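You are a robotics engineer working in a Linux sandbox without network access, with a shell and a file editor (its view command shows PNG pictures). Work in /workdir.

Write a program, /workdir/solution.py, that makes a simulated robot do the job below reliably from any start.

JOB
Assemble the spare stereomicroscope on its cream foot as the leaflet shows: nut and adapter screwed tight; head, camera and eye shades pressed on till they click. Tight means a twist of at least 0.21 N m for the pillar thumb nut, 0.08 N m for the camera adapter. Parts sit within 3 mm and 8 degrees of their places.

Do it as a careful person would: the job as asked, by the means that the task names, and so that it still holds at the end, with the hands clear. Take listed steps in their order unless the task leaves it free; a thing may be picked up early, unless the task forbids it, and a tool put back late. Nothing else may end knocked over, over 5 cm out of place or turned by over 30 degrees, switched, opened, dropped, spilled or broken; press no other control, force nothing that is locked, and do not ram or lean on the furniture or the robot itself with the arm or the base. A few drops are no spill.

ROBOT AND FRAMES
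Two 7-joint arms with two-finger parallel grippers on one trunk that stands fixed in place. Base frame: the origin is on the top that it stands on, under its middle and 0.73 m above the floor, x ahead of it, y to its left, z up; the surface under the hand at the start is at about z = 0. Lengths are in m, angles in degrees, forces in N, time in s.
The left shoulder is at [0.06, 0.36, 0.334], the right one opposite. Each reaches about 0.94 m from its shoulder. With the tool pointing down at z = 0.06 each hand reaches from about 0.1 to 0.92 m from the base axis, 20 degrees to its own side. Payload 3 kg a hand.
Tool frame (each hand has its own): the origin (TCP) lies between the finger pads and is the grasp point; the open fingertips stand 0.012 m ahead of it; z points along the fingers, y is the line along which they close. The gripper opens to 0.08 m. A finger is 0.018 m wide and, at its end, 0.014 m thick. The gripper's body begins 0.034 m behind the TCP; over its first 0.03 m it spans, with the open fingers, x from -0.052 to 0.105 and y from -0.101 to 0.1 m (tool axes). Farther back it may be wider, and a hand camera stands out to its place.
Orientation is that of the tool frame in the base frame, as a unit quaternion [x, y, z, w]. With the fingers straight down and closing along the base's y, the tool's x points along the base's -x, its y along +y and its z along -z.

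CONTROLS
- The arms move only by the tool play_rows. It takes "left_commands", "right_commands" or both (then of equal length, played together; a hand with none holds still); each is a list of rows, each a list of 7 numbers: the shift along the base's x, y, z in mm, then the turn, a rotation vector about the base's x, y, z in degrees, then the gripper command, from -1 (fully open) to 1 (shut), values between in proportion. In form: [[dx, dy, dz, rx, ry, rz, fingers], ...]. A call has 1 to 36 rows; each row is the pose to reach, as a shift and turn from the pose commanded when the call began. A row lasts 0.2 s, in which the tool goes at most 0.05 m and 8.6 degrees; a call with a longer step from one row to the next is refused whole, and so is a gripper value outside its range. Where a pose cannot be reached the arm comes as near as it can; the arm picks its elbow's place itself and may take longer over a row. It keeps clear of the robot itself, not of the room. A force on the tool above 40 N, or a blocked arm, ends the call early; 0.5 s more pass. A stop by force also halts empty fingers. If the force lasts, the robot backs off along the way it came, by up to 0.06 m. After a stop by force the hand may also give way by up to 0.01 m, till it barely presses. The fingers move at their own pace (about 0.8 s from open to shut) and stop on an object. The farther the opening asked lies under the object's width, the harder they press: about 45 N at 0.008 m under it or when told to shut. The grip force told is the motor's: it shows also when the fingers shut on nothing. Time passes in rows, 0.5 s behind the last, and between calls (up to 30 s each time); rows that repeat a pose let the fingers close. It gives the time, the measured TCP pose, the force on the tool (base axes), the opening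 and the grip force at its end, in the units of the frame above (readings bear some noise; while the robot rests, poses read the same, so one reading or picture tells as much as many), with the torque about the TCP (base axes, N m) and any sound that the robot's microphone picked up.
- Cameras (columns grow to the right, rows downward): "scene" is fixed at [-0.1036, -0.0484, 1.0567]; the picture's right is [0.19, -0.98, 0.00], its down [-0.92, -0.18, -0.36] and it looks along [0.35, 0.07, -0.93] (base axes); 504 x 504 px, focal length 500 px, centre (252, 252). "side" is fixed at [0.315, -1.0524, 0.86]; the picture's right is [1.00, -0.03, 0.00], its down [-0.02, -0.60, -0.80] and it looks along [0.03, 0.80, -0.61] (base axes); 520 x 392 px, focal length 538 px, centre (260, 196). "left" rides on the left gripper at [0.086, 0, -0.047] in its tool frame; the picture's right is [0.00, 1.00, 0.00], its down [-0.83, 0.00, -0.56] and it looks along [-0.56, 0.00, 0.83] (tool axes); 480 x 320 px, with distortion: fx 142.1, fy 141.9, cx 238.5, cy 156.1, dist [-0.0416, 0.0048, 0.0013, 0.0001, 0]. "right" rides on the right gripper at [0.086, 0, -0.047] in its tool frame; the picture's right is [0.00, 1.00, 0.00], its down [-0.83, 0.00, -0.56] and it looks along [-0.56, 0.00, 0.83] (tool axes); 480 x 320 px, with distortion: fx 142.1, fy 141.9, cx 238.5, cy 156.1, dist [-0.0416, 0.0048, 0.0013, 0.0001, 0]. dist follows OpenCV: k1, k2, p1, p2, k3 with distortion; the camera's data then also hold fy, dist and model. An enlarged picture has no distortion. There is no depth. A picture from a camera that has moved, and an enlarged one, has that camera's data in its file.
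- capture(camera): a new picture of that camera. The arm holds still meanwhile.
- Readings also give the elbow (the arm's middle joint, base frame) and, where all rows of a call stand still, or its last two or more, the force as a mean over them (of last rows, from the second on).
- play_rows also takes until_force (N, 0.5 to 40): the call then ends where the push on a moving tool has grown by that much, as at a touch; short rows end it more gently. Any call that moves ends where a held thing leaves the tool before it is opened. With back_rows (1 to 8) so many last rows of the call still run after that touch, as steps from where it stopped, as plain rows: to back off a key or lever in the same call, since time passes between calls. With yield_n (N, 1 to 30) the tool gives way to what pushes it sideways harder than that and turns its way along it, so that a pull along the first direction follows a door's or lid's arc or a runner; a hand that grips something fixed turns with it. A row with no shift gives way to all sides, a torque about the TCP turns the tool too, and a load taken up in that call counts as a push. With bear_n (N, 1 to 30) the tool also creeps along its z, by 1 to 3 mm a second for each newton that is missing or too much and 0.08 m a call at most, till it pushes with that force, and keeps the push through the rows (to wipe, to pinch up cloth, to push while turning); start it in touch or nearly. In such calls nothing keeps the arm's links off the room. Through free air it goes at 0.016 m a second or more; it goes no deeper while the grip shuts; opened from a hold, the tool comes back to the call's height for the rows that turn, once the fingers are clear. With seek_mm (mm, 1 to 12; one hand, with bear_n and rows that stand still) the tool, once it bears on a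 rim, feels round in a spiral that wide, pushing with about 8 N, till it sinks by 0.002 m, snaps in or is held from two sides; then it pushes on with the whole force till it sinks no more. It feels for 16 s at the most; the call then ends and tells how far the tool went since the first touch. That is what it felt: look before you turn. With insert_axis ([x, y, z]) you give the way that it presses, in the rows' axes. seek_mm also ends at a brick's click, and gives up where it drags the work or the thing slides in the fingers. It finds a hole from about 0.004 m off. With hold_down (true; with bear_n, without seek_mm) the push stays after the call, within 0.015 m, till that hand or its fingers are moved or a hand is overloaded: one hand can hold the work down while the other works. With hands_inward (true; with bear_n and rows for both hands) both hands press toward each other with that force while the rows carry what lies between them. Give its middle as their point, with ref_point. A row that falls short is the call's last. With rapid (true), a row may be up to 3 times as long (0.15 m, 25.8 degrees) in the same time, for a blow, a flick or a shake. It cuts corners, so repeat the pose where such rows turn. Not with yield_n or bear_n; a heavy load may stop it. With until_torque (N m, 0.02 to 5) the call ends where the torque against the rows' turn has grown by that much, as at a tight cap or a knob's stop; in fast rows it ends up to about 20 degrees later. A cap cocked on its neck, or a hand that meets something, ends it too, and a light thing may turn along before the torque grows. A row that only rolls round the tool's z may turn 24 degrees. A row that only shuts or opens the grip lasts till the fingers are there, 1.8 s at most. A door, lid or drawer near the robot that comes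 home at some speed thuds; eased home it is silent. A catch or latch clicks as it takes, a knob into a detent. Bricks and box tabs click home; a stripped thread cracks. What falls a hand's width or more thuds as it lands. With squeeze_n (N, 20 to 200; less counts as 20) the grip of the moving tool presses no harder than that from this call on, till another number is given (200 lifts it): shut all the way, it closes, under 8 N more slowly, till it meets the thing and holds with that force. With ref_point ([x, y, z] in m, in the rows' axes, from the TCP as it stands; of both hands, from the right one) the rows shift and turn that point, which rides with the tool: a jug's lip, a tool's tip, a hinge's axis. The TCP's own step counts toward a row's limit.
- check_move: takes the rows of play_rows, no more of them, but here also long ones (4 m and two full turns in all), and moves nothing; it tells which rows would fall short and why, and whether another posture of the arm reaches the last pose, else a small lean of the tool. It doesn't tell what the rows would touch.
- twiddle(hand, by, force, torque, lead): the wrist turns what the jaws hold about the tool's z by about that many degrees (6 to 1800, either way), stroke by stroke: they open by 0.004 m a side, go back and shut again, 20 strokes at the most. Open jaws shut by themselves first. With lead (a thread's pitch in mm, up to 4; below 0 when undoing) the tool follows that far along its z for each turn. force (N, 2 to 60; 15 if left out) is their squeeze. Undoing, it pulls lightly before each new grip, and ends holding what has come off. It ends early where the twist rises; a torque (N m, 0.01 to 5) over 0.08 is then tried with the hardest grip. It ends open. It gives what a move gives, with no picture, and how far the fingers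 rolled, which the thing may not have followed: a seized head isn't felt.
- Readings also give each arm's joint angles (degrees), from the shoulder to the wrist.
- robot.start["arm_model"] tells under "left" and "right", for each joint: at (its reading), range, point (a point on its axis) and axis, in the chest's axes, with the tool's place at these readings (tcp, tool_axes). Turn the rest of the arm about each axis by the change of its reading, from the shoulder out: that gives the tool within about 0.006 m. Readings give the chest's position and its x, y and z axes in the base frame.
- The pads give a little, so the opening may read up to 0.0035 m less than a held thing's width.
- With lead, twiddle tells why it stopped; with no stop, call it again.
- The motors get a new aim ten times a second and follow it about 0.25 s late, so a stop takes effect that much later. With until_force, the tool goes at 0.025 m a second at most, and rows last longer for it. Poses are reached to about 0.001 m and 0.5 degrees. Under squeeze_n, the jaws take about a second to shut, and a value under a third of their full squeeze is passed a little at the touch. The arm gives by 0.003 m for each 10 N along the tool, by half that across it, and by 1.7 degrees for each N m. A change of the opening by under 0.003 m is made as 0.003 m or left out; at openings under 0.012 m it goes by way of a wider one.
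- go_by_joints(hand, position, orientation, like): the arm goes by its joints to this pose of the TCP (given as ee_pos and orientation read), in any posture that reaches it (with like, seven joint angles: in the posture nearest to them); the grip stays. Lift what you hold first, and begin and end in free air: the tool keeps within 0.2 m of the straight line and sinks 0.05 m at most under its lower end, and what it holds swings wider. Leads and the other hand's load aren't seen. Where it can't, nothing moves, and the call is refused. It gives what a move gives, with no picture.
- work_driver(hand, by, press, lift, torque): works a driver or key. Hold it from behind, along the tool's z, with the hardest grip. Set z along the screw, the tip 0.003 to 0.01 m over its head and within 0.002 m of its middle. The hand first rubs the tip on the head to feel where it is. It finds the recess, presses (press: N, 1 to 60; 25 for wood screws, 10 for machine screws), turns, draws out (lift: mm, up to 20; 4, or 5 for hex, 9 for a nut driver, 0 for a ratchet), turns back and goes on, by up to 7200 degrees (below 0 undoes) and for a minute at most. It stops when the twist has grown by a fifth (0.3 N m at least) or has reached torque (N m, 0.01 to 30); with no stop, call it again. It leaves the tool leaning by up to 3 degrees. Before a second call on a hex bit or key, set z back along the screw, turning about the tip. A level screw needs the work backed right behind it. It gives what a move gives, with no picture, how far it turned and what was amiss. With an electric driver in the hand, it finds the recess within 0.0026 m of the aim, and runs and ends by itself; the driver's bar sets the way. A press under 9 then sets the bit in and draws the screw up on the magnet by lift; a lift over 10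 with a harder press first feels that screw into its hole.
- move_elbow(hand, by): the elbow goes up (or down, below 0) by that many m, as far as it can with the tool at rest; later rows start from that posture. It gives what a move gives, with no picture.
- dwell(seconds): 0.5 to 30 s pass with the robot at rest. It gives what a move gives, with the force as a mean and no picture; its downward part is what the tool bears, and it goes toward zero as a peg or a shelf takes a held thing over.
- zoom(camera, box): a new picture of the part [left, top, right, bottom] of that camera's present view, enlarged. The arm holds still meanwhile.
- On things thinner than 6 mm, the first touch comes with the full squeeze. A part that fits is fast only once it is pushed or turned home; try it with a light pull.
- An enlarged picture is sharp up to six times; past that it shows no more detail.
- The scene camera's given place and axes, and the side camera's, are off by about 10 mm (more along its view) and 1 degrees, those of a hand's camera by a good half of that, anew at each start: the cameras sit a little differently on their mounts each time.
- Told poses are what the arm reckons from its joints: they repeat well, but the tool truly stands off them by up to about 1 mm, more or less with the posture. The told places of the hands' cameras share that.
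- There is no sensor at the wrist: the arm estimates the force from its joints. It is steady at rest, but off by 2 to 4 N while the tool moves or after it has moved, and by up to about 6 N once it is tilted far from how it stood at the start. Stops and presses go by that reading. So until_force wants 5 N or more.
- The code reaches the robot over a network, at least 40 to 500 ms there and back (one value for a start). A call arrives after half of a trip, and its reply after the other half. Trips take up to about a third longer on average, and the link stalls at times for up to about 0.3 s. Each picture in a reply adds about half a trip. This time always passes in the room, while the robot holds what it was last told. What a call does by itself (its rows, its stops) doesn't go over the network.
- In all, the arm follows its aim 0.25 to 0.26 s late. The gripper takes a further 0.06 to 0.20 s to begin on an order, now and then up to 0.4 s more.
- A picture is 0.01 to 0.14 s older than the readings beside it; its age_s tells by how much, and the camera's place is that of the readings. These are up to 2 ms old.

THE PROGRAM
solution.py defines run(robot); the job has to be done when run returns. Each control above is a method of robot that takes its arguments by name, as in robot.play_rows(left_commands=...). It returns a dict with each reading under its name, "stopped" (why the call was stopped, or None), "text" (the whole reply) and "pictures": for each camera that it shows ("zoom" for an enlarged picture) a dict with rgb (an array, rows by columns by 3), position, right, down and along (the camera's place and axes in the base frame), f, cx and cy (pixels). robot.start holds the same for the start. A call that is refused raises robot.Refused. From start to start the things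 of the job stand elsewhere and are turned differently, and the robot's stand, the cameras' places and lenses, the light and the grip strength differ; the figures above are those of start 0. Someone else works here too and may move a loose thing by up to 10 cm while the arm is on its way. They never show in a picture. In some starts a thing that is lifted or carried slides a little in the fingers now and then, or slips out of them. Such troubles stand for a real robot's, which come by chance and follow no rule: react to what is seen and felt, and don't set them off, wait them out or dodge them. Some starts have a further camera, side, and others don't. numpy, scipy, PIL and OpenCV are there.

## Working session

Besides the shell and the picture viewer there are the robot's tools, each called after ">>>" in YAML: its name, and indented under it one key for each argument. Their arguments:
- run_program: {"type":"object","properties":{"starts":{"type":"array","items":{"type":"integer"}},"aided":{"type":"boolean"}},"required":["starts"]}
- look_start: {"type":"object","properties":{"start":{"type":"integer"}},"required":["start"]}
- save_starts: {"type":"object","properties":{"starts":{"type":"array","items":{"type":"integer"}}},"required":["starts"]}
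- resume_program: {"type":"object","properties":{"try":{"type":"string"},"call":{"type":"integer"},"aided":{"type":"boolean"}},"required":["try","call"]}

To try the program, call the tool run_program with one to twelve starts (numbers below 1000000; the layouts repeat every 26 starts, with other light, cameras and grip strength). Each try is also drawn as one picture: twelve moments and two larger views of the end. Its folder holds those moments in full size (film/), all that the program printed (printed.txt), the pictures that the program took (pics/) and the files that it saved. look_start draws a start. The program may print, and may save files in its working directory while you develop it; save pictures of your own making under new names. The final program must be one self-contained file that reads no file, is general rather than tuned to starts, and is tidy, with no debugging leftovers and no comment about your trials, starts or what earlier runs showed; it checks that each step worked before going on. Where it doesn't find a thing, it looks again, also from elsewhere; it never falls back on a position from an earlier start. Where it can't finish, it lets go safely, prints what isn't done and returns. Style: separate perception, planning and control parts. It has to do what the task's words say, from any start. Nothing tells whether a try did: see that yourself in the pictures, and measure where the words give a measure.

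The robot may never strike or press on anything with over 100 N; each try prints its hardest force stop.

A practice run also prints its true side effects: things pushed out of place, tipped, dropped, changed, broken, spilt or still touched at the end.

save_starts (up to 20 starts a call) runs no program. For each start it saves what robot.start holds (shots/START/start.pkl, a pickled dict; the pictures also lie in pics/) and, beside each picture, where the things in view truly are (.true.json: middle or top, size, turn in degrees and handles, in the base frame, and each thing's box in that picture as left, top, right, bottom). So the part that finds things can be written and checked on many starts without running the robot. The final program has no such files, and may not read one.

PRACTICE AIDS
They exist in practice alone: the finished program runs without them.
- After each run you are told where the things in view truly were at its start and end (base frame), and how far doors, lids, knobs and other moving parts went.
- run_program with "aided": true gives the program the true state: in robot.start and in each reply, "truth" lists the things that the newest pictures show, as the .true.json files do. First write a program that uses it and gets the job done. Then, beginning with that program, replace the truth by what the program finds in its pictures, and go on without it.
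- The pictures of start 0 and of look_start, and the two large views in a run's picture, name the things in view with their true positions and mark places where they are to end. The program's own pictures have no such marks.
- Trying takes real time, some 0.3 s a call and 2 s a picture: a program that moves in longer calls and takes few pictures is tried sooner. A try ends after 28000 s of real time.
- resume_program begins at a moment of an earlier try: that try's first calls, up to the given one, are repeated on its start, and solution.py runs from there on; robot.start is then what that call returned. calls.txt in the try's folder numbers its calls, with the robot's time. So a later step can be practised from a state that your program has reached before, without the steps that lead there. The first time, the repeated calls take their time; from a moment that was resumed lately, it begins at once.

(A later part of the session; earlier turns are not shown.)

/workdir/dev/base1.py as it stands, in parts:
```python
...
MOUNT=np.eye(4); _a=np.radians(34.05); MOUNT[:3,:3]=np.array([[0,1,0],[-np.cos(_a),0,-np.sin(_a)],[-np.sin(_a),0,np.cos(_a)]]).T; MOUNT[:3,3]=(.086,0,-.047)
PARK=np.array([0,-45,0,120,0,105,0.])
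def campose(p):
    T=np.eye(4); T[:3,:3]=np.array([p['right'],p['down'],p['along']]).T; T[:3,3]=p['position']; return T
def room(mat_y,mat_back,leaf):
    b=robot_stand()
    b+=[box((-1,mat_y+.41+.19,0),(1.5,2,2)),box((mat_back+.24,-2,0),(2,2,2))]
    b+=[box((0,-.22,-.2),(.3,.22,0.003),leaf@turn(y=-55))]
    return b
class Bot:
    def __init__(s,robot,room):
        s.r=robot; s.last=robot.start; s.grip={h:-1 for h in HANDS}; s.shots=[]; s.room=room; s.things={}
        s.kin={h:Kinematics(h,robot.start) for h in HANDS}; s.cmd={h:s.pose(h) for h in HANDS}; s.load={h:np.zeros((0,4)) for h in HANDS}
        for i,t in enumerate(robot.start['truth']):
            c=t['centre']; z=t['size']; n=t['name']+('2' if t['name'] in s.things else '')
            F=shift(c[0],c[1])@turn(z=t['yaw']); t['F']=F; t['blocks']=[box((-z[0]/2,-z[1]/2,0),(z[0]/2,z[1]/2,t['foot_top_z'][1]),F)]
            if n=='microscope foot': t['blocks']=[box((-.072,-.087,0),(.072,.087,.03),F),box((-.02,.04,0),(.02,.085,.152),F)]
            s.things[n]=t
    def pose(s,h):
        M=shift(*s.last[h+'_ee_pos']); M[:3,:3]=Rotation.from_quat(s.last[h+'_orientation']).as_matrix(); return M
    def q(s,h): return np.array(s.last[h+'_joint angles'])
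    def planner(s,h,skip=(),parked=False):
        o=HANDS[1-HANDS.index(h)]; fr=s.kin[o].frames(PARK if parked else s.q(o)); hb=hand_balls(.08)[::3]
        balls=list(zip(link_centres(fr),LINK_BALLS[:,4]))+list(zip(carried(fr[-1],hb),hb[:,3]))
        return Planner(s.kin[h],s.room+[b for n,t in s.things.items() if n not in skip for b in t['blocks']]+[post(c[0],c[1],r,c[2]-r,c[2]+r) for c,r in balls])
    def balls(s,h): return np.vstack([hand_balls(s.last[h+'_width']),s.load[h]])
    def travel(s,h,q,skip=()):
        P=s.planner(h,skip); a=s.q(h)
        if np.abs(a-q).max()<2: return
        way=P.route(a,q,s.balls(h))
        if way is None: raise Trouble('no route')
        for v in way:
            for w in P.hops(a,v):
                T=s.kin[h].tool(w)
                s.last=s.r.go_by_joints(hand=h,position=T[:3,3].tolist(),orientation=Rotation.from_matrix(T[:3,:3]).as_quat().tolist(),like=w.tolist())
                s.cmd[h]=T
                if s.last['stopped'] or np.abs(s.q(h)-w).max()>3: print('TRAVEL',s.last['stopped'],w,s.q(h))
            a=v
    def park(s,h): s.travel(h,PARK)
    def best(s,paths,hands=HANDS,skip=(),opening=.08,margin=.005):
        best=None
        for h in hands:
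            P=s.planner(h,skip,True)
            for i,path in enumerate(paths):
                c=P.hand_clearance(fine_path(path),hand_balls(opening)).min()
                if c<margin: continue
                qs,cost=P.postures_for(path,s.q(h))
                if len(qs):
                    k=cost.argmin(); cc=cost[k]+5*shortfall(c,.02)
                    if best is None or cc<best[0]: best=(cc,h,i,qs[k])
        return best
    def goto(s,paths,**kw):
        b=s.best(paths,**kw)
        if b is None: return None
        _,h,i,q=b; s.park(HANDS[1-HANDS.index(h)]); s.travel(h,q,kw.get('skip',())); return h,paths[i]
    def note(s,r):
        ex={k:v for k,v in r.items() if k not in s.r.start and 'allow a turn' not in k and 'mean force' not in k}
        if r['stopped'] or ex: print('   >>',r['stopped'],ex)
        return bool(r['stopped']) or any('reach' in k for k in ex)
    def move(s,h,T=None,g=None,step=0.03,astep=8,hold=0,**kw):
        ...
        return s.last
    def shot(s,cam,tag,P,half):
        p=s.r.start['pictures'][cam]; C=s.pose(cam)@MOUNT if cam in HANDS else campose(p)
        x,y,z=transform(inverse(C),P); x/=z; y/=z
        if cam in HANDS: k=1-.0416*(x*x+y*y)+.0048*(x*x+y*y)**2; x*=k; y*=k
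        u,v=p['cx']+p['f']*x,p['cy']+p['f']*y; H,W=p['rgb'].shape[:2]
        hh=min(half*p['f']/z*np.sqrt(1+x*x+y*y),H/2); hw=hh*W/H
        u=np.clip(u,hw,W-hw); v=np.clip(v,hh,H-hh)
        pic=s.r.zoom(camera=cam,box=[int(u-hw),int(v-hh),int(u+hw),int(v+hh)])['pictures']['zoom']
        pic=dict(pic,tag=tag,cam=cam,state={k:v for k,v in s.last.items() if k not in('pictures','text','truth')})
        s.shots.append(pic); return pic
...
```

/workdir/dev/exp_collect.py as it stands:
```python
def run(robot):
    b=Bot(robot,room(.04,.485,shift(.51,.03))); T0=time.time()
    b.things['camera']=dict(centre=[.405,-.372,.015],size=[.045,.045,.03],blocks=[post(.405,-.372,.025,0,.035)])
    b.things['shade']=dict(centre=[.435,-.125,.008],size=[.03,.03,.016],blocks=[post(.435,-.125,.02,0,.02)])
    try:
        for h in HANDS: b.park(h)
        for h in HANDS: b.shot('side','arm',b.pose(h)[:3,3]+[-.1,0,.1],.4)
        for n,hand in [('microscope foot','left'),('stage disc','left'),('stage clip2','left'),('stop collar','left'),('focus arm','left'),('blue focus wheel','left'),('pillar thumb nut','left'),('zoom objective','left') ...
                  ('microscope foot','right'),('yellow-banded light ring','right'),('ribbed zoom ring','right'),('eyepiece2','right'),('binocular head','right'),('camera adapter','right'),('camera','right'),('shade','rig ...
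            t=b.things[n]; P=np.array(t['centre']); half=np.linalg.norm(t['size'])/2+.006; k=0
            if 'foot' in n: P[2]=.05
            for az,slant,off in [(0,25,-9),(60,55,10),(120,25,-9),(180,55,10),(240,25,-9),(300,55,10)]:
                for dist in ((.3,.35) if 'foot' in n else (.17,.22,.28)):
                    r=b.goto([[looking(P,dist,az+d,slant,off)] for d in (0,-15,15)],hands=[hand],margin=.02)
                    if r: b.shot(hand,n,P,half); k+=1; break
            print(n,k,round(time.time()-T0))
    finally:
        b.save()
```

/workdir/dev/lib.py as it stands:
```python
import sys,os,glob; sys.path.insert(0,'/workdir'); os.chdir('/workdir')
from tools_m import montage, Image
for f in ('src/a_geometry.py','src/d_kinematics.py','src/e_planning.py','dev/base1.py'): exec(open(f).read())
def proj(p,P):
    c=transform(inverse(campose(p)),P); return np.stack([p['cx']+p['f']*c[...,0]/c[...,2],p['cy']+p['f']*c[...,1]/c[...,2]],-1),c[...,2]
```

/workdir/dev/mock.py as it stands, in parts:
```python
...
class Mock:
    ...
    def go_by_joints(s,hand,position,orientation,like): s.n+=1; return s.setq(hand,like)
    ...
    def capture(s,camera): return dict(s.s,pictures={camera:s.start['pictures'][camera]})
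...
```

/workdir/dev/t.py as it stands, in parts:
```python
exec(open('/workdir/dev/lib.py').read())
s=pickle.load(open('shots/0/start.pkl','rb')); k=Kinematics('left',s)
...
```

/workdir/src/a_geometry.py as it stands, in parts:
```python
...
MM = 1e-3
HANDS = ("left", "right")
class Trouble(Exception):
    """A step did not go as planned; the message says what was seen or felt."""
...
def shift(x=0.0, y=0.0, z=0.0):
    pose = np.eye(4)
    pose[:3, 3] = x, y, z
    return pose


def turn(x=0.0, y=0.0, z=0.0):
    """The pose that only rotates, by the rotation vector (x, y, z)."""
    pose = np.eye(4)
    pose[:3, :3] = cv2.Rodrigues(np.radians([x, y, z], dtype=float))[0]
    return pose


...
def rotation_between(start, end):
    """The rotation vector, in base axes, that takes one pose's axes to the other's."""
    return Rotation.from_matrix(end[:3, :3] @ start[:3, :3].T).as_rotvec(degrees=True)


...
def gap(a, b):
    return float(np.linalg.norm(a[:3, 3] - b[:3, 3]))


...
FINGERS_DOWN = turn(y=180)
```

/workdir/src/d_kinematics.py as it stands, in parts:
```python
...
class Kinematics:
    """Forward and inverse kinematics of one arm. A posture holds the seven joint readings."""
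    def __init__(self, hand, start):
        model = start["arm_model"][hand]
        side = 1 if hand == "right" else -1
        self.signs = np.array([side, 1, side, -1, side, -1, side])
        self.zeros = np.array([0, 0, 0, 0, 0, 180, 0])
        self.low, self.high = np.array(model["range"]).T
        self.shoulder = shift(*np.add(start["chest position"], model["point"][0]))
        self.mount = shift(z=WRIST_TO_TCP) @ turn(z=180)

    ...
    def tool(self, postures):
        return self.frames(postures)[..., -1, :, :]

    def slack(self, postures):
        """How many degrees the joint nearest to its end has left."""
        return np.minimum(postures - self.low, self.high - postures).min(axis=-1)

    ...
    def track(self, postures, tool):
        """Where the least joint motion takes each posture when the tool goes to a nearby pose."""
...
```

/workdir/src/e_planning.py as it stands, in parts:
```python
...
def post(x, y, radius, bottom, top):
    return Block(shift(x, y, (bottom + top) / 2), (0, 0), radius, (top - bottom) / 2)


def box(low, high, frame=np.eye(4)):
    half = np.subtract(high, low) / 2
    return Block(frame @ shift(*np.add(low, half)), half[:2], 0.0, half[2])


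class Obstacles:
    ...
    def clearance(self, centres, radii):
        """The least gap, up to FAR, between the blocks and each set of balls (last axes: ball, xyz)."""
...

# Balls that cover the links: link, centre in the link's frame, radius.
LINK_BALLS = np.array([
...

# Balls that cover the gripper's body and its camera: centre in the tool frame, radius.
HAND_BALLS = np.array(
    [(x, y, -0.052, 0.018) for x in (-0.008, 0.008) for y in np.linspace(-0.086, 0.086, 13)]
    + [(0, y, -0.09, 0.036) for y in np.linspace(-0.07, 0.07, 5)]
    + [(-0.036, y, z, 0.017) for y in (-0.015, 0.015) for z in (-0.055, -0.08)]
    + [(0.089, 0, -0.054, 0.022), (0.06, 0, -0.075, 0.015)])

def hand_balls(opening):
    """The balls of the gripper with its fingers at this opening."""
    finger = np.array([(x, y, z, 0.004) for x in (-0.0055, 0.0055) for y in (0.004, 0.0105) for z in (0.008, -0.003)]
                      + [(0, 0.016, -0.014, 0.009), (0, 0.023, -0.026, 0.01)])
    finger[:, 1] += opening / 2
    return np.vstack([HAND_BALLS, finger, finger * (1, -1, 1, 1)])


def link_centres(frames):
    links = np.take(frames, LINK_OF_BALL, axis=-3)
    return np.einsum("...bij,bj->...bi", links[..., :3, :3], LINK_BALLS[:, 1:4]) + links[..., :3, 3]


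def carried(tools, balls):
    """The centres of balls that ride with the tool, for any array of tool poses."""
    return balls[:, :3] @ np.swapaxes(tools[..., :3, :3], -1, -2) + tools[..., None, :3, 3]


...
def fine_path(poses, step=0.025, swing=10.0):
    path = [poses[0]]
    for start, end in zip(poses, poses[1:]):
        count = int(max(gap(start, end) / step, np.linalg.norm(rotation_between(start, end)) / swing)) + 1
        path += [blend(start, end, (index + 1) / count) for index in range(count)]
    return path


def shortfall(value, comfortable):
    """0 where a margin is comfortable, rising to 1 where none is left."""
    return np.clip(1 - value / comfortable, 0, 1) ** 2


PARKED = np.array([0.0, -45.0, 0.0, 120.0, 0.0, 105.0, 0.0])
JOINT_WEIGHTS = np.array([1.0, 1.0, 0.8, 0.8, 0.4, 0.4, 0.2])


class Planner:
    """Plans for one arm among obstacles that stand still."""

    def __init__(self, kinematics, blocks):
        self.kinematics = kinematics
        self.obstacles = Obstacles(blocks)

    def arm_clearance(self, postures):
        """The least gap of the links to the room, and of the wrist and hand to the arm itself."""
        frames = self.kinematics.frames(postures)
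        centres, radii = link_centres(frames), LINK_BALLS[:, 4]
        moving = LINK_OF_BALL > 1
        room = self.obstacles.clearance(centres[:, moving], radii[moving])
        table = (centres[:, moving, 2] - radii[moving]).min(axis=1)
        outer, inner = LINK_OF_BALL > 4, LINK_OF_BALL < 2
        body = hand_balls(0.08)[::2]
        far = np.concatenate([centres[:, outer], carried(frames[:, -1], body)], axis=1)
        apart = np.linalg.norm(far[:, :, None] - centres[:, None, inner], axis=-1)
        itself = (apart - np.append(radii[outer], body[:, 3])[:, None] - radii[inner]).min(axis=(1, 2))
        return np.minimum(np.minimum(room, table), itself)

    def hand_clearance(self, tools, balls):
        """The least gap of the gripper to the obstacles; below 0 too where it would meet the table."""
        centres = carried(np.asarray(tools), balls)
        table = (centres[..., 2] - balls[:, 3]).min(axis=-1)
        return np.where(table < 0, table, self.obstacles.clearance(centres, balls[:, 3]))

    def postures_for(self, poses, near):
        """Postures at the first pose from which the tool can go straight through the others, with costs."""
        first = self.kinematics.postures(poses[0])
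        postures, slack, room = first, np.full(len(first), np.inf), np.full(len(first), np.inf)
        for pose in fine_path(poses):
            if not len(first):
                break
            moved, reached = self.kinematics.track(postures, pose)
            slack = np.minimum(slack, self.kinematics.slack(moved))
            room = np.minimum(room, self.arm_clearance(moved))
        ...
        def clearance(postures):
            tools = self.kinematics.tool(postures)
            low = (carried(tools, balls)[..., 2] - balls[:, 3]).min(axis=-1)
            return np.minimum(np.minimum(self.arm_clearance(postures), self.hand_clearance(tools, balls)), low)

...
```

View /workdir/m.png

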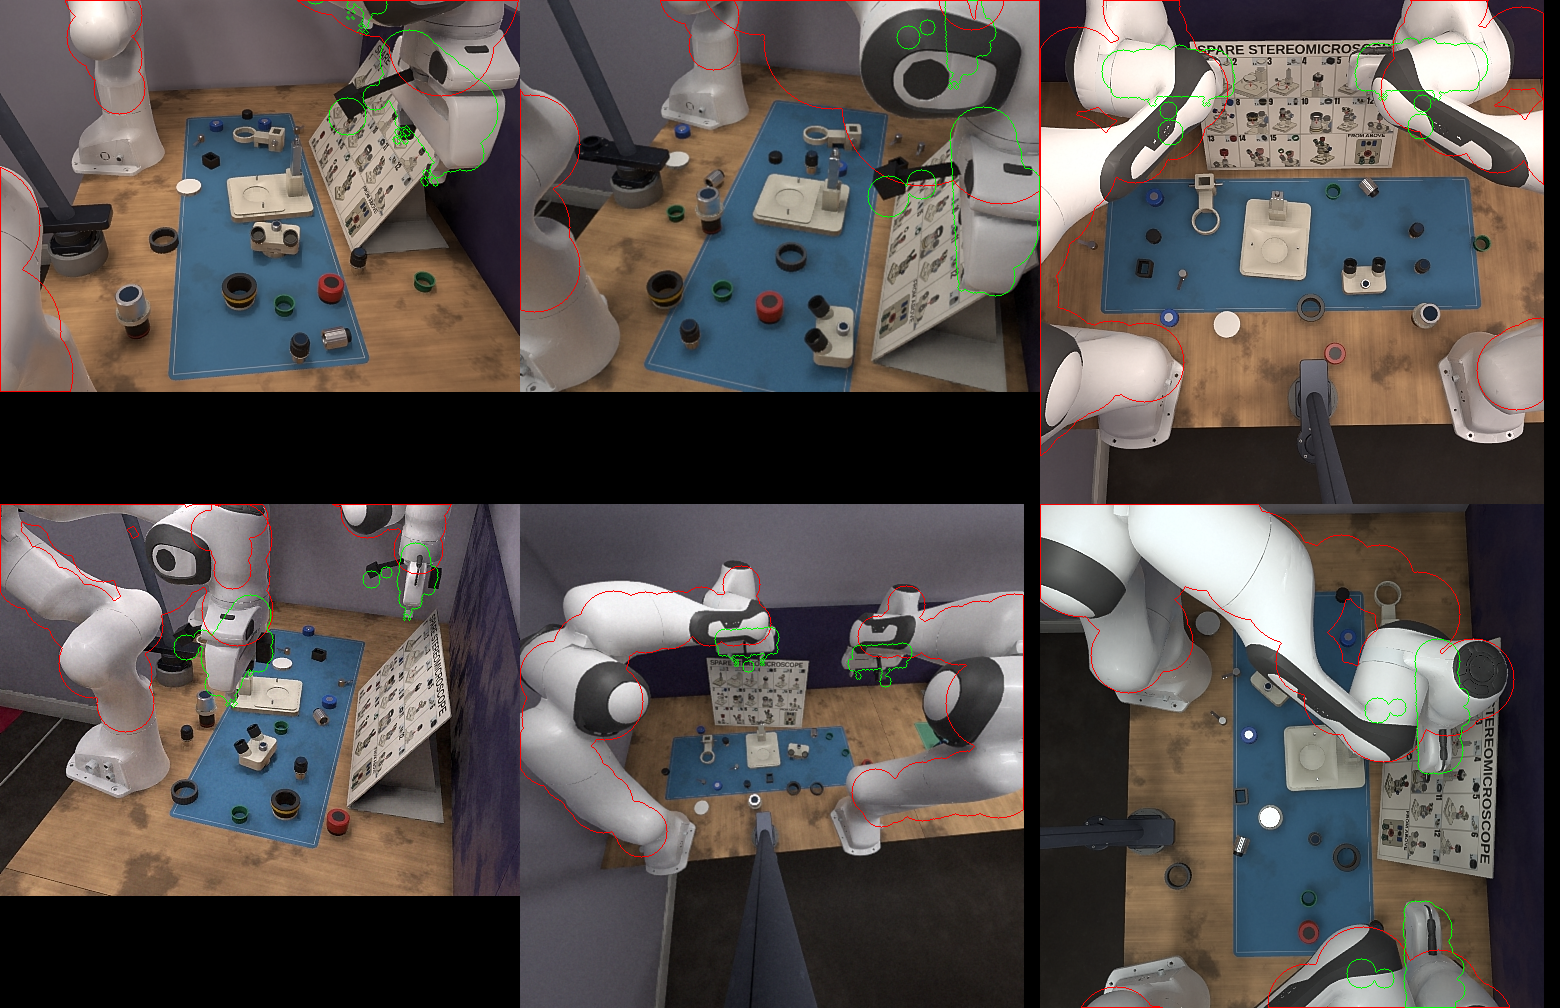

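```bash
cd /workdir; cat > dev/exp.py <<'E'
def run(robot):
    print(robot.start['t'],robot.start['left_joint angles'],robot.start['left_ee_pos'],robot.start['left_wrist_force'])
    k=Kinematics('left',dict(arm_model={'left':dict(range=[[-164,164],[-99,99],[-164,164],[6,174],[-164,164],[-33,179],[-209,119]],point=[[.06,.36,0]])},**{'chest position':[0,0,.334]}))
    def go(w=None,T=None):
        if T is None: T=k.tool(np.array(w,float))
        try:
            r=robot.go_by_joints(hand='left',position=T[:3,3].tolist(),orientation=Rotation.from_matrix(T[:3,:3]).as_quat().tolist(),**({'like':list(w)} if w is not None else {}))
            print(r['t'],r['stopped'],w,r['left_joint angles'],r['left_ee_pos'],r['left_wrist_force'])
        except robot.Refused as e: print('refused',e,w,T[:3,3])
    go([2.57,-69.75,-3.18,106.82,-9.15,83.12,-31.62])
    robot.capture(camera='left')
    go(list(PARK))
    go(T=shift(.3,.15,.06)@FINGERS_DOWN)
    go(T=shift(.3,.15,-.02)@FINGERS_DOWN)
    go(T=shift(.62,.05,.1)@FINGERS_DOWN)
    go(T=shift(.44,.28,.12)@turn(z=90)@FINGERS_DOWN)
    go(T=shift(.42,-.07,.12)@turn(z=90)@FINGERS_DOWN)
E
cat src/a_geometry.py src/d_kinematics.py src/e_planning.py dev/base1.py dev/exp.py > solution.py; grep -n "go_by\|zoom" runs/007_start0/calls.txt | sed -n 49,57p
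```

```text
49:49 89.2 s go_by_joints
50:50 89.3 s zoom
51:51 91.3 s go_by_joints
52:52 93.4 s go_by_joints
53:53 95.6 s go_by_joints
54:54 98.0 s go_by_joints
55:55 100.2 s go_by_joints
56:56 102.5 s go_by_joints
57:57 102.7 s zoom
```

>>> resume_program:
  try: "runs/007_start0"
  call: 52

```text
start 0: the program ran to its end; ended at 111 s after 8 calls; force stops 4, the hardest at 40 N; side effects: ms foot is still touched; picture: runs/008_start0/film.png
truly, at the start (base frame, m): microscope foot middle [0.371, 0.078, 0.076], turned -73.0 degrees; stage disc middle [0.323, 0.276, 0.005], turned 160.0 degrees; stage clip middle [0.454, 0.213, 0.009], turned 159.0 degrees; stage clip middle [0.402, 0.358, 0.009], turned -118.0 degrees; stop collar middle [0.403, 0.27, 0.012], turned -174.0 degrees; focus arm middle [0.448, 0.479, 0.024], turned -96.0 degrees; blue focus wheel middle [0.335, 0.396, 0.01], turned 88.0 degrees; blue focus wheel middle [0.258, 0.377, 0.01], turned 79.0 degrees; yellow-banded light ring middle [0.198, -0.097, 0.018], turned 168.0 degrees; zoom objective middle [0.211, -0.288, 0.044], turned 174.0 degrees; ribbed zoom ring middle [0.323, -0.235, 0.01], turned -22.0 degrees; eyepiece middle [0.196, 0.0, 0.025], turned 167.0 degrees; eyepiece middle [0.431, -0.185, 0.025], turned -43.0 degrees; pillar thumb nut middle [0.227, 0.194, 0.01], turned 163.0 degrees; binocular head middle [0.295, -0.129, 0.035], turned -80.0 degrees; camera adapter middle [0.12, -0.105, 0.015], turned 119.0 degrees
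truly, at the end (base frame, m): microscope foot middle [0.44, 0.111, 0.076], turned -105.0 degrees; stage disc middle [0.323, 0.276, 0.005], turned 160.0 degrees; stage clip middle [0.454, 0.213, 0.009], turned 159.0 degrees; stage clip middle [0.402, 0.358, 0.009], turned -118.0 degrees; stop collar middle [0.403, 0.27, 0.012], turned -174.0 degrees; focus arm middle [0.448, 0.479, 0.024], turned -96.0 degrees; blue focus wheel middle [0.335, 0.396, 0.01], turned 88.0 degrees; blue focus wheel middle [0.258, 0.377, 0.01], turned 79.0 degrees; yellow-banded light ring middle [0.198, -0.097, 0.018], turned 168.0 degrees; zoom objective middle [0.211, -0.288, 0.044], turned 174.0 degrees; ribbed zoom ring middle [0.323, -0.235, 0.01], turned -22.0 degrees; eyepiece middle [0.196, 0.0, 0.025], turned 167.0 degrees; eyepiece middle [0.431, -0.185, 0.025], turned -43.0 degrees; pillar thumb nut middle [0.227, 0.194, 0.01], turned 163.0 degrees; binocular head middle [0.295, -0.129, 0.035], turned -80.0 degrees; camera adapter middle [0.12, -0.105, 0.015], turned 119.0 degrees
93.4 [43.9, 16.9, -43.8, 146.9, 39.4, 66.8, -8.3] [0.3647, 0.3029, 0.0854] [0.4, -1.3, 0.8]
98.3 stopped (left hand): the arm was blocked; the commanded pose is now the measured one [2.57, -69.75, -3.18, 106.82, -9.15, 83.12, -31.62] [-75.4, -40.5, 9.6, 111.6, 63.1, 135.0, -75.4] [0.3247, 0.4125, 0.6902] [-1.5, 0.3, -1.1]
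101.5 None [np.float64(0.0), np.float64(-45.0), np.float64(0.0), np.float64(120.0), np.float64(0.0), np.float64(105.0), np.float64(0.0)] [-0.1, -44.9, -0.1, 120.0, 0.1, 105.1, -0.3] [0.3324, 0.3606, 0.5876] [-0.3, -0.4, 0.6]
104.9 None None [90.3, 8.4, -38.3, 166.7, 39.7, 8.5, 12.9] [0.3004, 0.1499, 0.0597] [-0.1, 1.2, 0.6]
106.5 stopped (left hand): the force on the tool passed its limit at 40 N (the readings are from after the stop); the commanded pose is now the measured one None [71.7, 15.7, -19.6, 163.6, 45.3, 2.4, 6.6] [0.3173, 0.1593, 0.0345] [-0.2, 1.9, 2.4]
107.6 stopped (left hand): the force on the tool passed its limit at 40 N (the readings are from after the stop); the commanded pose is now the measured one None [71.0, 16.6, -19.6, 161.1, 44.8, 4.2, 6.5] [0.3268, 0.1467, 0.0339] [0.0, 2.0, 0.1]
109.5 stopped (left hand): the force on the tool passed its limit at 40 N (the readings are from after the stop); the commanded pose is now the measured one None [87.3, 16.4, -49.4, 159.5, 40.9, 13.6, 36.6] [0.3856, 0.2043, 0.062] [-4.6, 2.5, 0.8]
111.0 stopped (left hand): the force on the tool passed its limit at 40 N (the readings are from after the stop); the commanded pose is now the measured one None [90.2, 19.9, -49.5, 153.3, 43.5, 17.6, 49.9] [0.405, 0.1609, 0.0675] [-6.0, 2.5, 1.0]
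```

```bash
cd /workdir; cat > dev/exp.py <<'E'
def run(robot):
    b=Bot(robot,room(.04,.485,shift(.51,.03))); log=[]
    rng=np.random.default_rng(1)
    b.park('right')
    for h in ('left','right'):
      s=1 if h=='left' else -1
      for i in range(30):
        for _ in range(200):
            T=shift(rng.uniform(.25,.55),s*rng.uniform(-.15,.38),rng.uniform(.3,.42))@turn(*rng.normal(0,20 if i>12 else 0,2),0)@turn(z=rng.uniform(-170,170))@FINGERS_DOWN
            q=b.q(h)[None]; ok=True; P=b.planner(h)
            path=fine_path([b.cmd[h],T],.04,8)
            if len(path)>36: continue
            for X in path:
                q,r=b.kin[h].track(q,X)
                if not r[0] or b.kin[h].slack(q)[0]<6 or P.arm_clearance(q)[0]<.03 or P.hand_clearance([X],hand_balls(.08))[0]<.03: ok=False; break
            if ok: break
        if not ok: print('none'); break
        q0=b.q(h); C=b.cmd[h]; t0=b.last['t']; b.move(h,T,step=.04); log.append((h,q0,C,T,b.q(h),b.last['t']-t0,b.pose(h)))
        print(h,len(path),round(b.last['t']-t0,1),b.q(h),(b.q(h)-q[0]).round(0),((b.pose(h)-T)[:3,3]*1000).round(1),rotation_between(T,b.pose(h)).round(2),b.last[h+'_wrist_force'])
      b.park(h)
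    pickle.dump(log,open('log.pkl','wb'))
E
cat src/a_geometry.py src/d_kinematics.py src/e_planning.py dev/base1.py dev/exp.py > solution.py; python3 dev/mock.py 0 | tail -3
```

```text
right 20 0.0 [-14.04 -22.45  13.61 143.28  23.71  54.25 -13.44] [-0. -0.  0.  0.  0. -0. -0.] [-0. -0. -0.] [-0. -0. -0.] [0.0, 0.0, 0.0]
right 10 0.0 [  9.76 -51.68  56.67 161.72  33.64  32.    15.26] [ 0. -0.  0.  0.  0.  0. -0.] [-0. -0. -0.] [-0. -0. -0.] [0.0, 0.0, 0.0]
joint moves 4
```

>>> run_program:
  starts: [0]
  aided: true

```text
start 0: the program ran to its end; ended at 212 s after 63 calls; force stops 0; side effects: none; picture: runs/009_start0/film.png
truly, at the start (base frame, m): microscope foot middle [0.371, 0.078, 0.076], turned -73.0 degrees; stage disc middle [0.323, 0.276, 0.005], turned 160.0 degrees; stage clip middle [0.454, 0.213, 0.009], turned 159.0 degrees; stage clip middle [0.402, 0.358, 0.009], turned -118.0 degrees; stop collar middle [0.403, 0.27, 0.012], turned -174.0 degrees; focus arm middle [0.448, 0.479, 0.024], turned -96.0 degrees; blue focus wheel middle [0.335, 0.396, 0.01], turned 88.0 degrees; blue focus wheel middle [0.258, 0.377, 0.01], turned 79.0 degrees; yellow-banded light ring middle [0.198, -0.097, 0.018], turned 168.0 degrees; zoom objective middle [0.211, -0.288, 0.044], turned 174.0 degrees; ribbed zoom ring middle [0.323, -0.235, 0.01], turned -22.0 degrees; eyepiece middle [0.196, 0.0, 0.025], turned 167.0 degrees; eyepiece middle [0.431, -0.185, 0.025], turned -43.0 degrees; pillar thumb nut middle [0.227, 0.194, 0.01], turned 163.0 degrees; binocular head middle [0.295, -0.129, 0.035], turned -80.0 degrees; camera adapter middle [0.12, -0.105, 0.015], turned 119.0 degrees
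truly, at the end (base frame, m): microscope foot middle [0.371, 0.078, 0.076], turned -73.0 degrees; stage disc middle [0.323, 0.276, 0.005], turned 160.0 degrees; stage clip middle [0.454, 0.213, 0.009], turned 159.0 degrees; stage clip middle [0.402, 0.358, 0.009], turned -118.0 degrees; stop collar middle [0.403, 0.27, 0.012], turned -174.0 degrees; focus arm middle [0.448, 0.479, 0.024], turned -96.0 degrees; blue focus wheel middle [0.335, 0.396, 0.01], turned 88.0 degrees; blue focus wheel middle [0.258, 0.377, 0.01], turned 79.0 degrees; yellow-banded light ring middle [0.198, -0.097, 0.018], turned 168.0 degrees; zoom objective middle [0.211, -0.288, 0.044], turned 174.0 degrees; ribbed zoom ring middle [0.323, -0.235, 0.01], turned -22.0 degrees; eyepiece middle [0.196, 0.0, 0.025], turned 167.0 degrees; eyepiece middle [0.431, -0.185, 0.025], turned -43.0 degrees; pillar thumb nut middle [0.227, 0.194, 0.01], turned 163.0 degrees; binocular head middle [0.295, -0.129, 0.035], turned -80.0 degrees; camera adapter middle [0.12, -0.105, 0.015], turned 119.0 degrees
 1. -0. -0.  0. -0.] [ 0.3 -0.1 -0.8] [-0.04  0.25  0.23] [-0.5, -1.3, -0.2]
right 23 5.1 [  76.6  -40.8  -32.9  151.6  -26.2   62.8 -182.1] [ 1. -1. -1.  0. -1. -0.  1.] [-0.1 -0.3 -0.4] [ 0.27 -0.19 -0.01] [-0.3, -1.5, 0.7]
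right 14 3.2 [ 69.9  10.  -13.2  97.8 -19.1  85.9 -81.4] [-2. -0.  2.  0. -0. -0.  0.] [ 0.  -0.3 -0.1] [ 0.07  0.01 -0.22] [-0.7, 0.1, -0.2]
right 9 2.3 [ 60.2   3.5 -19.1 119.5   1.1  46.1 -46.6] [-2. -0.  2.  0. -0.  0.  0.] [-0.3 -0.7 -0.2] [-0.02 -0.02 -0.3 ] [-2.0, -1.4, 0.8]
right 21 4.7 [  76.   -21.5  -23.7  133.1  -11.8   72.3 -187.2] [ 5. -1. -4. -0. -2.  1.  1.] [-0.7  0.4  0.5] [-0.2   0.03  0.29] [-0.5, -0.7, 1.2]
right 23 5.0 [ 56.9 -14.9 -26.5 139.6  39.6  42.2 -69.8] [-1.  0.  0. -0.  0.  0. -0.] [ 0.2 -0.1 -0.4] [0.08 0.31 0.06] [-2.6, -1.9, 0.6]
right 20 4.6 [ 12.  -17.4  -3.  132.8  14.6  54.8  79.6] [-2.  0.  2.  0.  1.  0. -0.] [-0.1  0.4 -0.2] [ 0.03 -0.06 -0.24] [-1.4, -0.7, 0.6]
right 13 3.1 [ 28.  -34.6 -16.3 153.7   6.2  76.8   2.4] [ 2. -0. -2. -0. -1. -0.  1.] [ 0.1  0.6 -0.2] [0.04 0.16 0.13] [-0.4, -2.6, -0.4]
right 19 4.2 [  47.2  -70.3  -50.4  162.8  -26.1   66.1 -118.5] [-0.  0. -0.  0. -0. -0. -0.] [0.7 0.5 0. ] [-0.05 -0.39  0.24] [-2.3, -1.6, -0.1]
right 23 5.1 [ 16.  -36.3 -14.8 154.6   8.8  64.7  22.1] [-0. -0.  0.  0.  0. -0. -0.] [0.6 0.3 0.3] [ 0.08 -0.15 -0.26] [-0.3, -0.3, 0.1]
right 11 2.7 [ 35.    9.9   2.2 102.8  -7.  110.9   1. ] [-1. -0.  1.  0. -0. -0.  0.] [ 0.6  0.7 -0. ] [ 0.17 -0.29  0.13] [0.7, -0.3, -0.7]
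right 17 3.8 [ 42.1  13.7  20.6 106.6 -55.2  79.5 -84.2] [-1.  0.  1. -0. -0.  0.  0.] [-0.1  0.2 -0.3] [-0.08 -0.29 -0.16] [-0.7, -1.2, 2.0]
right 12 2.9 [  27.6   -7.1   -4.3  115.2    8.1   89.7 -200.4] [ 1. -0. -1.  0.  0. -0. -1.] [0.  0.5 0.4] [ 0.73 -0.01  0.3 ] [-0.7, -0.3, 0.2]
right 23 5.0 [  0.3 -21.3  13.3 150.1  18.3  28.2 -46.7] [ 3.  0. -3.  0. -2. -0.  1.] [0.  0.1 0.1] [ 0.03 -0.06 -0.17] [-2.2, -1.7, 0.3]
right 23 5.1 [  26.    -9.1   36.3  131.7  -33.2   59.7 -133.4] [ 0.  0. -0. -0. -0.  0.  0.] [0.2 0.9 0.2] [0.07 0.07 0.02] [-0.9, -1.8, 2.4]
right 10 2.4 [ 20.3   0.8  31.5 113.   -5.8  75.7 -92.5] [ 0. -0. -1.  0.  0. -0. -0.] [0.1 0.  0.6] [ 0.18  0.02 -0.17] [-0.2, -1.7, 0.2]
right 20 4.5 [-11.7 -22.2  11.4 143.3  22.7  53.8 -12.7] [-1.  0.  1. -0.  0. -0. -0.] [ 0.7 -0.1 -0.3] [ 0.07 -0.07 -0.1 ] [-1.1, -1.4, 1.2]
right 10 2.5 [ 10.3 -51.2  56.1 161.9  31.9  31.8  16.7] [-1. -1.  1. -0.  1.  1. -0.] [-0.2 -0.5 -0.1] [-0.28 -0.11 -0.32] [-0.4, -2.6, 1.2]
```

```bash
cd /workdir; python3 - <<'E'
s=open('src/e_planning.py').read()
a=s.index('# Balls that cover the links'); b=s.index('# Balls that cover the gripper')
s=s[:a]+'''# Balls that cover the right arm's links (the left arm is its mirror image): link, centre in its frame, radius.
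LINK_BALLS = np.array([
    (0, 0, 0, -0.14, 0.06), (0, 0, 0, -0.07, 0.065), (0, 0, 0.075, 0, 0.062), (0, 0, -0.075, 0, 0.062),
    (1, 0, -0.07, 0, 0.068), (1, 0, -0.13, 0, 0.06), (1, 0, -0.19, 0, 0.058),
    (2, 0, 0, -0.07, 0.06), (2, 0.04, 0, -0.03, 0.065), (3, 0, 0, 0.058, 0.062), (3, 0, 0, -0.058, 0.062),
    (3, -0.05, 0.035, 0, 0.064), (3, -0.0825, 0.08, 0, 0.06), (3, -0.0825, 0.14, 0, 0.06),
    (4, 0, 0.015, -0.19, 0.06), (4, 0, 0.06, -0.14, 0.045), (4, 0, 0.08, -0.08, 0.045), (4, 0, 0.075, 0, 0.06),
    (5, 0, 0, 0, 0.06), (5, 0.045, 0, 0, 0.058), (5, 0.088, 0.045, 0, 0.052), (5, 0.088, -0.02, 0, 0.052),
    (6, 0, 0, 0.075, 0.055)])
LINK_OF_BALL, LINK_RADII = LINK_BALLS[:, 0].astype(int), LINK_BALLS[:, 4]

'''+s[b:]
s=s.replace('''    + [(-0.036, y, z, 0.017) for y in (-0.015, 0.015) for z in (-0.055, -0.08)]
    + [(0.089, 0, -0.054, 0.022), (0.06, 0, -0.075, 0.015)])''','''    + [(-0.038, y, z, 0.018) for y in (-0.015, 0.015) for z in (-0.055, -0.08)]
    + [(0.089, 0, -0.057, 0.023), (0.058, 0, -0.08, 0.016), (0, 0, -0.125, 0.046)])''')
a=s.index('def link_centres'); b=s.index('def carried')
s=s[:a]+'''def link_centres(frames, side):
    local = LINK_BALLS[:, 1:4].copy()
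    local[LINK_OF_BALL == 4, 1] *= side
    links = np.take(frames, LINK_OF_BALL, axis=-3)
    return np.einsum("...bij,bj->...bi", links[..., :3, :3], local) + links[..., :3, 3]


'''+s[b:]
a=s.index('PARKED = np')
s=s[:a]+'''PARKED = np.array([0.0, -45.0, 0.0, 120.0, 0.0, 105.0, 0.0])
RAISED = np.array([0.0, -15.0, 0.0, 120.0, 0.0, 75.0, 0.0])


def raised(posture, share):
    """A posture that keeps the arm's and the hand's headings but is partly lifted into free air."""
    high = RAISED.copy()
    high[0], high[6] = posture[0] + posture[2], posture[6]
    return posture + share * (high - posture)


class Planner:
    """Plans for one arm among obstacles that stand still. It foresees the postures that rows lead to."""

    def __init__(self, kinematics, blocks):
        self.kinematics = kinematics
        self.obstacles = Obstacles(blocks)

    def arm_clearance(self, postures):
        """The least gap of the links to the room, and of the wrist and hand to the arm itself."""
        frames = self.kinematics.frames(postures)
        centres = link_centres(frames, self.kinematics.side)
        moving, outer, inner = LINK_OF_BALL > 1, LINK_OF_BALL > 4, LINK_OF_BALL < 2
        room = self.obstacles.clearance(centres[:, moving], LINK_RADII[moving])
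        table = (centres[:, moving, 2] - LINK_RADII[moving]).min(axis=1)
        far = np.concatenate([centres[:, outer], carried(frames[:, -1], HAND_BALLS)], axis=1)
        apart = np.linalg.norm(far[:, :, None] - centres[:, None, inner], axis=-1)
        itself = apart - np.append(LINK_RADII[outer], HAND_BALLS[:, 3])[:, None] - LINK_RADII[inner]
        return np.minimum(np.minimum(room, table), itself.min(axis=(1, 2)))

    def hand_clearance(self, tools, balls):
        """The least gap of the gripper to the obstacles; below 0 too where it would meet the table."""
        centres = carried(np.asarray(tools), balls)
        table = (centres[..., 2] - balls[:, 3]).min(axis=-1)
        return np.where(table < 0, table, self.obstacles.clearance(centres, balls[:, 3]))

    def foresee(self, posture, path):
        """The postures along a path of tool poses, or None where the joints cannot follow it."""
        postures = []
        for pose in path:
            moved, reached = self.kinematics.track(posture[None], pose)
            if not reached[0] or np.abs(moved[0] - posture).max() > 25 or self.kinematics.slack(moved[0]) < 1:
                return None
            posture = moved[0]
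            postures.append(posture)
        return np.array(postures)

    def strain(self, postures):
        """How awkward a run of postures is: near a joint's end, an obstacle or full stretch. Infinite if unsafe."""
        slack, room = self.kinematics.slack(postures).min(), self.arm_clearance(postures).min()
        if slack < 2.5 or room < 0.005:
            return np.inf
        return 4 * shortfall(slack, 16) + 5 * shortfall(room, 0.05) + 3 * shortfall(postures[:, 3].min() - 25, 40)

    def natural_postures(self, tool):
        """The postures with the elbow up and the least roll that reach a pose, one for each winding of the wrist."""
        postures = self.kinematics.postures(tool, 3.0)
        postures = postures[np.abs(postures[:, 4]) < 125]
        roll = np.abs(postures[:, 2] * np.sin(np.radians(postures[:, 1]))) + 0.2 * np.abs(postures[:, 2])
        chosen = []
        for posture in postures[np.argsort(roll)][np.sort(roll) < 55]:
            if all(abs(posture[6] - other[6]) > 180 for other in chosen):
                chosen.append(posture)
        return chosen

    def sweep(self, postures):
        """The tool's path when the joints go straight from each posture to the next."""
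        legs = []
        for start, end in zip(postures, postures[1:]):
            count = int(np.abs(end - start).max() / 2) + 2
            legs.append(np.linspace(start, end, count)[1:])
        return thinned([self.kinematics.tool(postures[0]), *self.kinematics.tool(np.concatenate(legs))])

    def route(self, start, goal, balls, then=()):
        """A path of tool poses through free air to the goal posture's pose, from where `then` can be followed."""
        ends = self.kinematics.tool(np.array([start, goal]))
        end_gaps = np.minimum(self.hand_clearance(ends, balls), (carried(ends, balls)[..., 2] - balls[:, 3]).min(-1))
        end_room = self.arm_clearance(np.array([start, goal]))
        random = np.random.default_rng(0)
        shares = [(0, 0), (0.3, 0.3), (0, 0.5), (0.5, 0), (0.6, 0.6), (1, 1)]
        for index, (first, last) in enumerate(shares + [random.random(2) for _ in range(24)]):
            vias = np.array([raised(start, first), raised(goal, last)])
            if index >= len(shares):
                vias += random.normal(0, 1, (2, 7)) * (12, 10, 0, 12, 5, 10, 20)
            path = self.sweep([start, *vias, goal])
            tools = np.array(path)
            away = np.abs(carried(tools, balls[::8])[:, None] - carried(ends, balls[::8])).max(axis=(2, 3))
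            low = (carried(tools, balls)[..., 2] - balls[:, 3]).min(axis=-1)
            wanted = np.minimum((end_gaps - 0.002 + 0.12 * away).min(axis=1), 0.025)
            if (np.minimum(self.hand_clearance(tools, balls), low) < wanted).any():
                continue
            postures = self.foresee(start, path + list(then))
            if postures is None or (len(then) and self.strain(postures[len(path):]) == np.inf):
                continue
            wanted = np.minimum((end_room - 0.01 + 0.1 * away).min(axis=1), 0.025)
            if (self.arm_clearance(postures[:len(path)]) > wanted).all():
                return path
        return None

'''
s=s.replace('''def shortfall(''','''def thinned(poses, step=0.035, swing=7.0):
    """Keeps of a dense path, without its first pose, as few poses as the length of a row allows."""
    kept = [poses[0]]
    for pose, following in zip(poses[1:], poses[2:]):
        if gap(kept[-1], following) > step or np.linalg.norm(rotation_between(kept[-1], following)) > swing:
            kept.append(pose)
    return kept[1:] + [poses[-1]]


def shortfall(''')
open('src/e_planning.py','w').write(s)
s=open('src/d_kinematics.py').read()
s=s.replace('''        side = 1 if hand''','''        self.side = side = 1 if hand''')
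open('src/d_kinematics.py','w').write(s)
s=open('src/a_geometry.py').read()
s=s.replace('''    return Rotation.from_matrix(end[:3, :3] @ start[:3, :3].T).as_rotvec(degrees=True)''','''    return np.degrees(cv2.Rodrigues(end[:3, :3] @ start[:3, :3].T)[0].ravel())''')
open('src/a_geometry.py','w').write(s)
E
cat > src/f_control.py <<'E'
# ======================================================================================
# Control: one arm with its gripper
# ======================================================================================

FULLY_OPEN = 0.08


class Link:
    """Passes calls to the robot and keeps its newest readings."""

    def __init__(self, robot):
        self.robot = robot
        self.reading = robot.start

    def call(self, name, **arguments):
        try:
            reply = getattr(self.robot, name)(**arguments)
        except self.robot.Refused as refusal:
            raise Trouble(f"{name} was refused: {refusal}") from refusal
        if "left_ee_pos" in reply:
            self.reading = reply
        return reply


class Arm:
    """Moves one arm by rows and keeps track of the pose that it was last told."""

    def __init__(self, link, hand):
        self.link, self.hand = link, hand
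        self.kinematics = Kinematics(hand, link.robot.start)
        self.aim = self.pose
        self.asked_opening = FULLY_OPEN

    def read(self, name):
        return np.array(self.link.reading[f"{self.hand}_{name}"], float)

    @property
    def pose(self):
        pose = shift(*self.read("ee_pos"))
        pose[:3, :3] = Rotation.from_quat(self.read("orientation")).as_matrix()
        return pose

    @property
    def posture(self):
        return self.read("joint angles")

    @property
    def opening(self):
        return float(self.read("width"))

    @property
    def force(self):
        return self.read("wrist_force")

    def play(self, path, **options):
        """Plays up to 36 poses as rows. Returns the reply, with "halt": why it ended early, or None."""
        fingers = 1 - 2 * self.asked_opening / FULLY_OPEN
        rows = [[*(pose - self.aim)[:3, 3] / MM, *rotation_between(self.aim, pose), fingers] for pose in path]
        reply = self.link.call("play_rows", **{f"{self.hand}_commands": np.round(rows, 4).tolist()}, **options)
        reply["halt"] = reply["stopped"] or next((key for key in reply if "out of reach" in key), None)
        self.aim = self.pose if reply["halt"] or "bear_n" in options or "yield_n" in options else path[-1]
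        return reply

    def follow(self, path, **options):
        """Goes along a path of any length; raises Trouble if it is held up."""
        path = fine_path([self.aim, *path], 0.048, 8.4)[1:]
        for chunk in np.array_split(np.array(path), (len(path) + 35) // 36):
            halt = self.play(list(chunk), **options)["halt"]
            if halt:
                raise Trouble(f"the {self.hand} arm was held up: {halt}")

    def move(self, pose, step=0.03, **options):
        self.follow(fine_path([self.aim, pose], step, 7.0)[1:], **options)

    def feel(self, pose, force, step=0.003, **options):
        """Goes slowly toward a pose till the push has grown by `force`. Tells whether it touched."""
        path = fine_path([self.aim, pose], max(step, gap(self.aim, pose) / 35))[1:]
        return bool(self.play(path, until_force=force, **options)["halt"])

    def settle(self, pose, within=0.25 * MM):
        """Goes to a pose and then takes out what friction leaves of the way."""
        self.move(pose)
        for _ in range(3):
            rest = rotation_between(self.pose, pose)
            if gap(self.pose, pose) < within and np.linalg.norm(rest) < 0.25:
                break
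            aim = turn(*0.8 * rest) @ self.aim
            aim[:3, 3] = self.aim[:3, 3] + 0.8 * (pose - self.pose)[:3, 3]
            self.move(aim)

    def open(self, opening=FULLY_OPEN):
        self.asked_opening = min(opening, FULLY_OPEN)
        self.play([self.aim])

    def close(self, squeeze):
        self.asked_opening = 0.0
        self.play([self.aim] * 3, squeeze_n=squeeze)

E
python3 - <<'E'
s=open('/workdir/dev/base1.py').read()
a=s.index('class Bot'); b=s.index('    def shot(')
s=s[:a]+'''class Bot:
    def __init__(s,robot,room):
        s.r=robot; s.link=Link(robot); s.arm={h:Arm(s.link,h) for h in HANDS}; s.shots=[]; s.room=room; s.things={}
        s.load={h:np.zeros((0,4)) for h in HANDS}
        for i,t in enumerate(robot.start.get('truth',[])):
            c=t['centre']; z=t['size']; n=t['name']+('2' if t['name'] in s.things else '')
            F=shift(c[0],c[1])@turn(z=t['yaw']); t['F']=F; t['blocks']=[box((-z[0]/2,-z[1]/2,0),(z[0]/2,z[1]/2,t['foot_top_z'][1]),F)]
            if n=='microscope foot': t['blocks']=[box((-.072,-.087,0),(.072,.087,.03),F),box((-.02,.04,0),(.02,.085,.152),F)]
            s.things[n]=t
    @property
    def last(s): return s.link.reading
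    def pose(s,h): return s.arm[h].pose
    def planner(s,h,skip=(),parked=False):
        o=s.arm[HANDS[1-HANDS.index(h)]]; fr=o.kinematics.frames(PARKED if parked else o.posture); hb=hand_balls(.08)[::3]
        balls=list(zip(link_centres(fr,o.kinematics.side),LINK_RADII))+list(zip(carried(fr[-1],hb),hb[:,3]))
        return Planner(s.arm[h].kinematics,s.room+[b for n,t in s.things.items() if n not in skip for b in t['blocks']]+[post(c[0],c[1],r,c[2]-r,c[2]+r) for c,r in balls])
    def balls(s,h): return np.vstack([hand_balls(s.arm[h].opening),s.load[h]])
    def park(s,h):
        A=s.arm[h]
        if np.abs(A.posture-PARKED).max()<12: return
        path=s.planner(h).route(A.posture,PARKED,s.balls(h))
        if path is None: raise Trouble('no route to park')
        A.follow(path)
        if np.abs(A.posture-PARKED).max()>8:
            q=A.posture; s.link.call('move_elbow',hand=h,by=.2); print('elbow',q,A.posture)
    def goto(s,paths,hands=HANDS,skip=(),opening=.08,margin=.005):
        opts=[]
        for h in hands:
            P=s.planner(h,skip,True)
            for path in paths:
                fp=fine_path(path); c=P.hand_clearance(fp,hand_balls(opening)).min()
                if c<margin: continue
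                for q in P.natural_postures(path[0]):
                    qs=P.foresee(q,fp)
                    if qs is not None:
                        cost=P.strain(qs)+5*shortfall(c,.02)+np.abs(q-s.arm[h].posture).max()/360
                        if cost<np.inf: opts.append((cost,h,q,path,fp))
        for cost,h,q,path,fp in sorted(opts,key=lambda o:o[0])[:5]:
            s.park(HANDS[1-HANDS.index(h)])
            r=s.planner(h,skip).route(s.arm[h].posture,q,s.balls(h),fp)
            if r: s.arm[h].follow(r); return h,path
'''+s[b:]
s=s.replace("PARK=np.array([0,-45,0,120,0,105,0.])\n","")
open('/workdir/dev/base1.py','w').write(s)
s=open('/workdir/dev/lib.py').read().replace("'src/e_planning.py',","'src/e_planning.py','src/f_control.py',"); open('/workdir/dev/lib.py','w').write(s)
s=open('/workdir/dev/exp_collect.py').read().replace("        for h in HANDS: b.shot('side','arm',b.pose(h)[:3,3]+[-.1,0,.1],.4)\n","").replace("[(0,25,-9),(60,55,10),(120,25,-9),(180,55,10),(240,25,-9),(300,55,10)]","[(-120,25,-9),(-60,55,20),(0,25,-9),(60,55,20),(120,25,-9),(180,55,20)]"); open('/workdir/dev/exp_collect.py','w').write(s)
E
cat > mk.sh <<'E'
#!/bin/bash
cd /workdir; cat src/[a-f]_*.py dev/base1.py "$@" > solution.py
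E
chmod +x mk.sh; ./mk.sh dev/exp_collect.py; time python3 dev/mock.py 0 | tr '\n' ';'
```

```text
microscope foot 5 0;stage disc 1 3;stage clip2 0 11;stop collar 4 14;focus arm 5 14;blue focus wheel 3 16;pillar thumb nut 3 16;zoom objective 0 19;Traceback (most recent call last):
  File "/workdir/dev/mock.py", line 27, in <module>
    m=Mock(int(sys.argv[1])); G['run'](m); print('joint moves',m.n)
                              ~~~~~~~~^^^
  File "/workdir/solution.py", line 566, in run
    r=b.goto([[looking(P,dist,az+d,slant,off)] for d in (0,-15,15)],hands=[hand],margin=.02)
  File "/workdir/solution.py", line 535, in goto
    s.park(HANDS[1-HANDS.index(h)])
    ~~~~~~^^^^^^^^^^^^^^^^^^^^^^^^^
  File "/workdir/solution.py", line 518, in park
    if path is None: raise Trouble('no route to park')
                     ^^^^^^^^^^^^^^^^^^^^^^^^^^^^^^^^^
<run_path>.Trouble: no route to park

real	0m19.315s
user	0m37.734s
sys	0m0.152s
```

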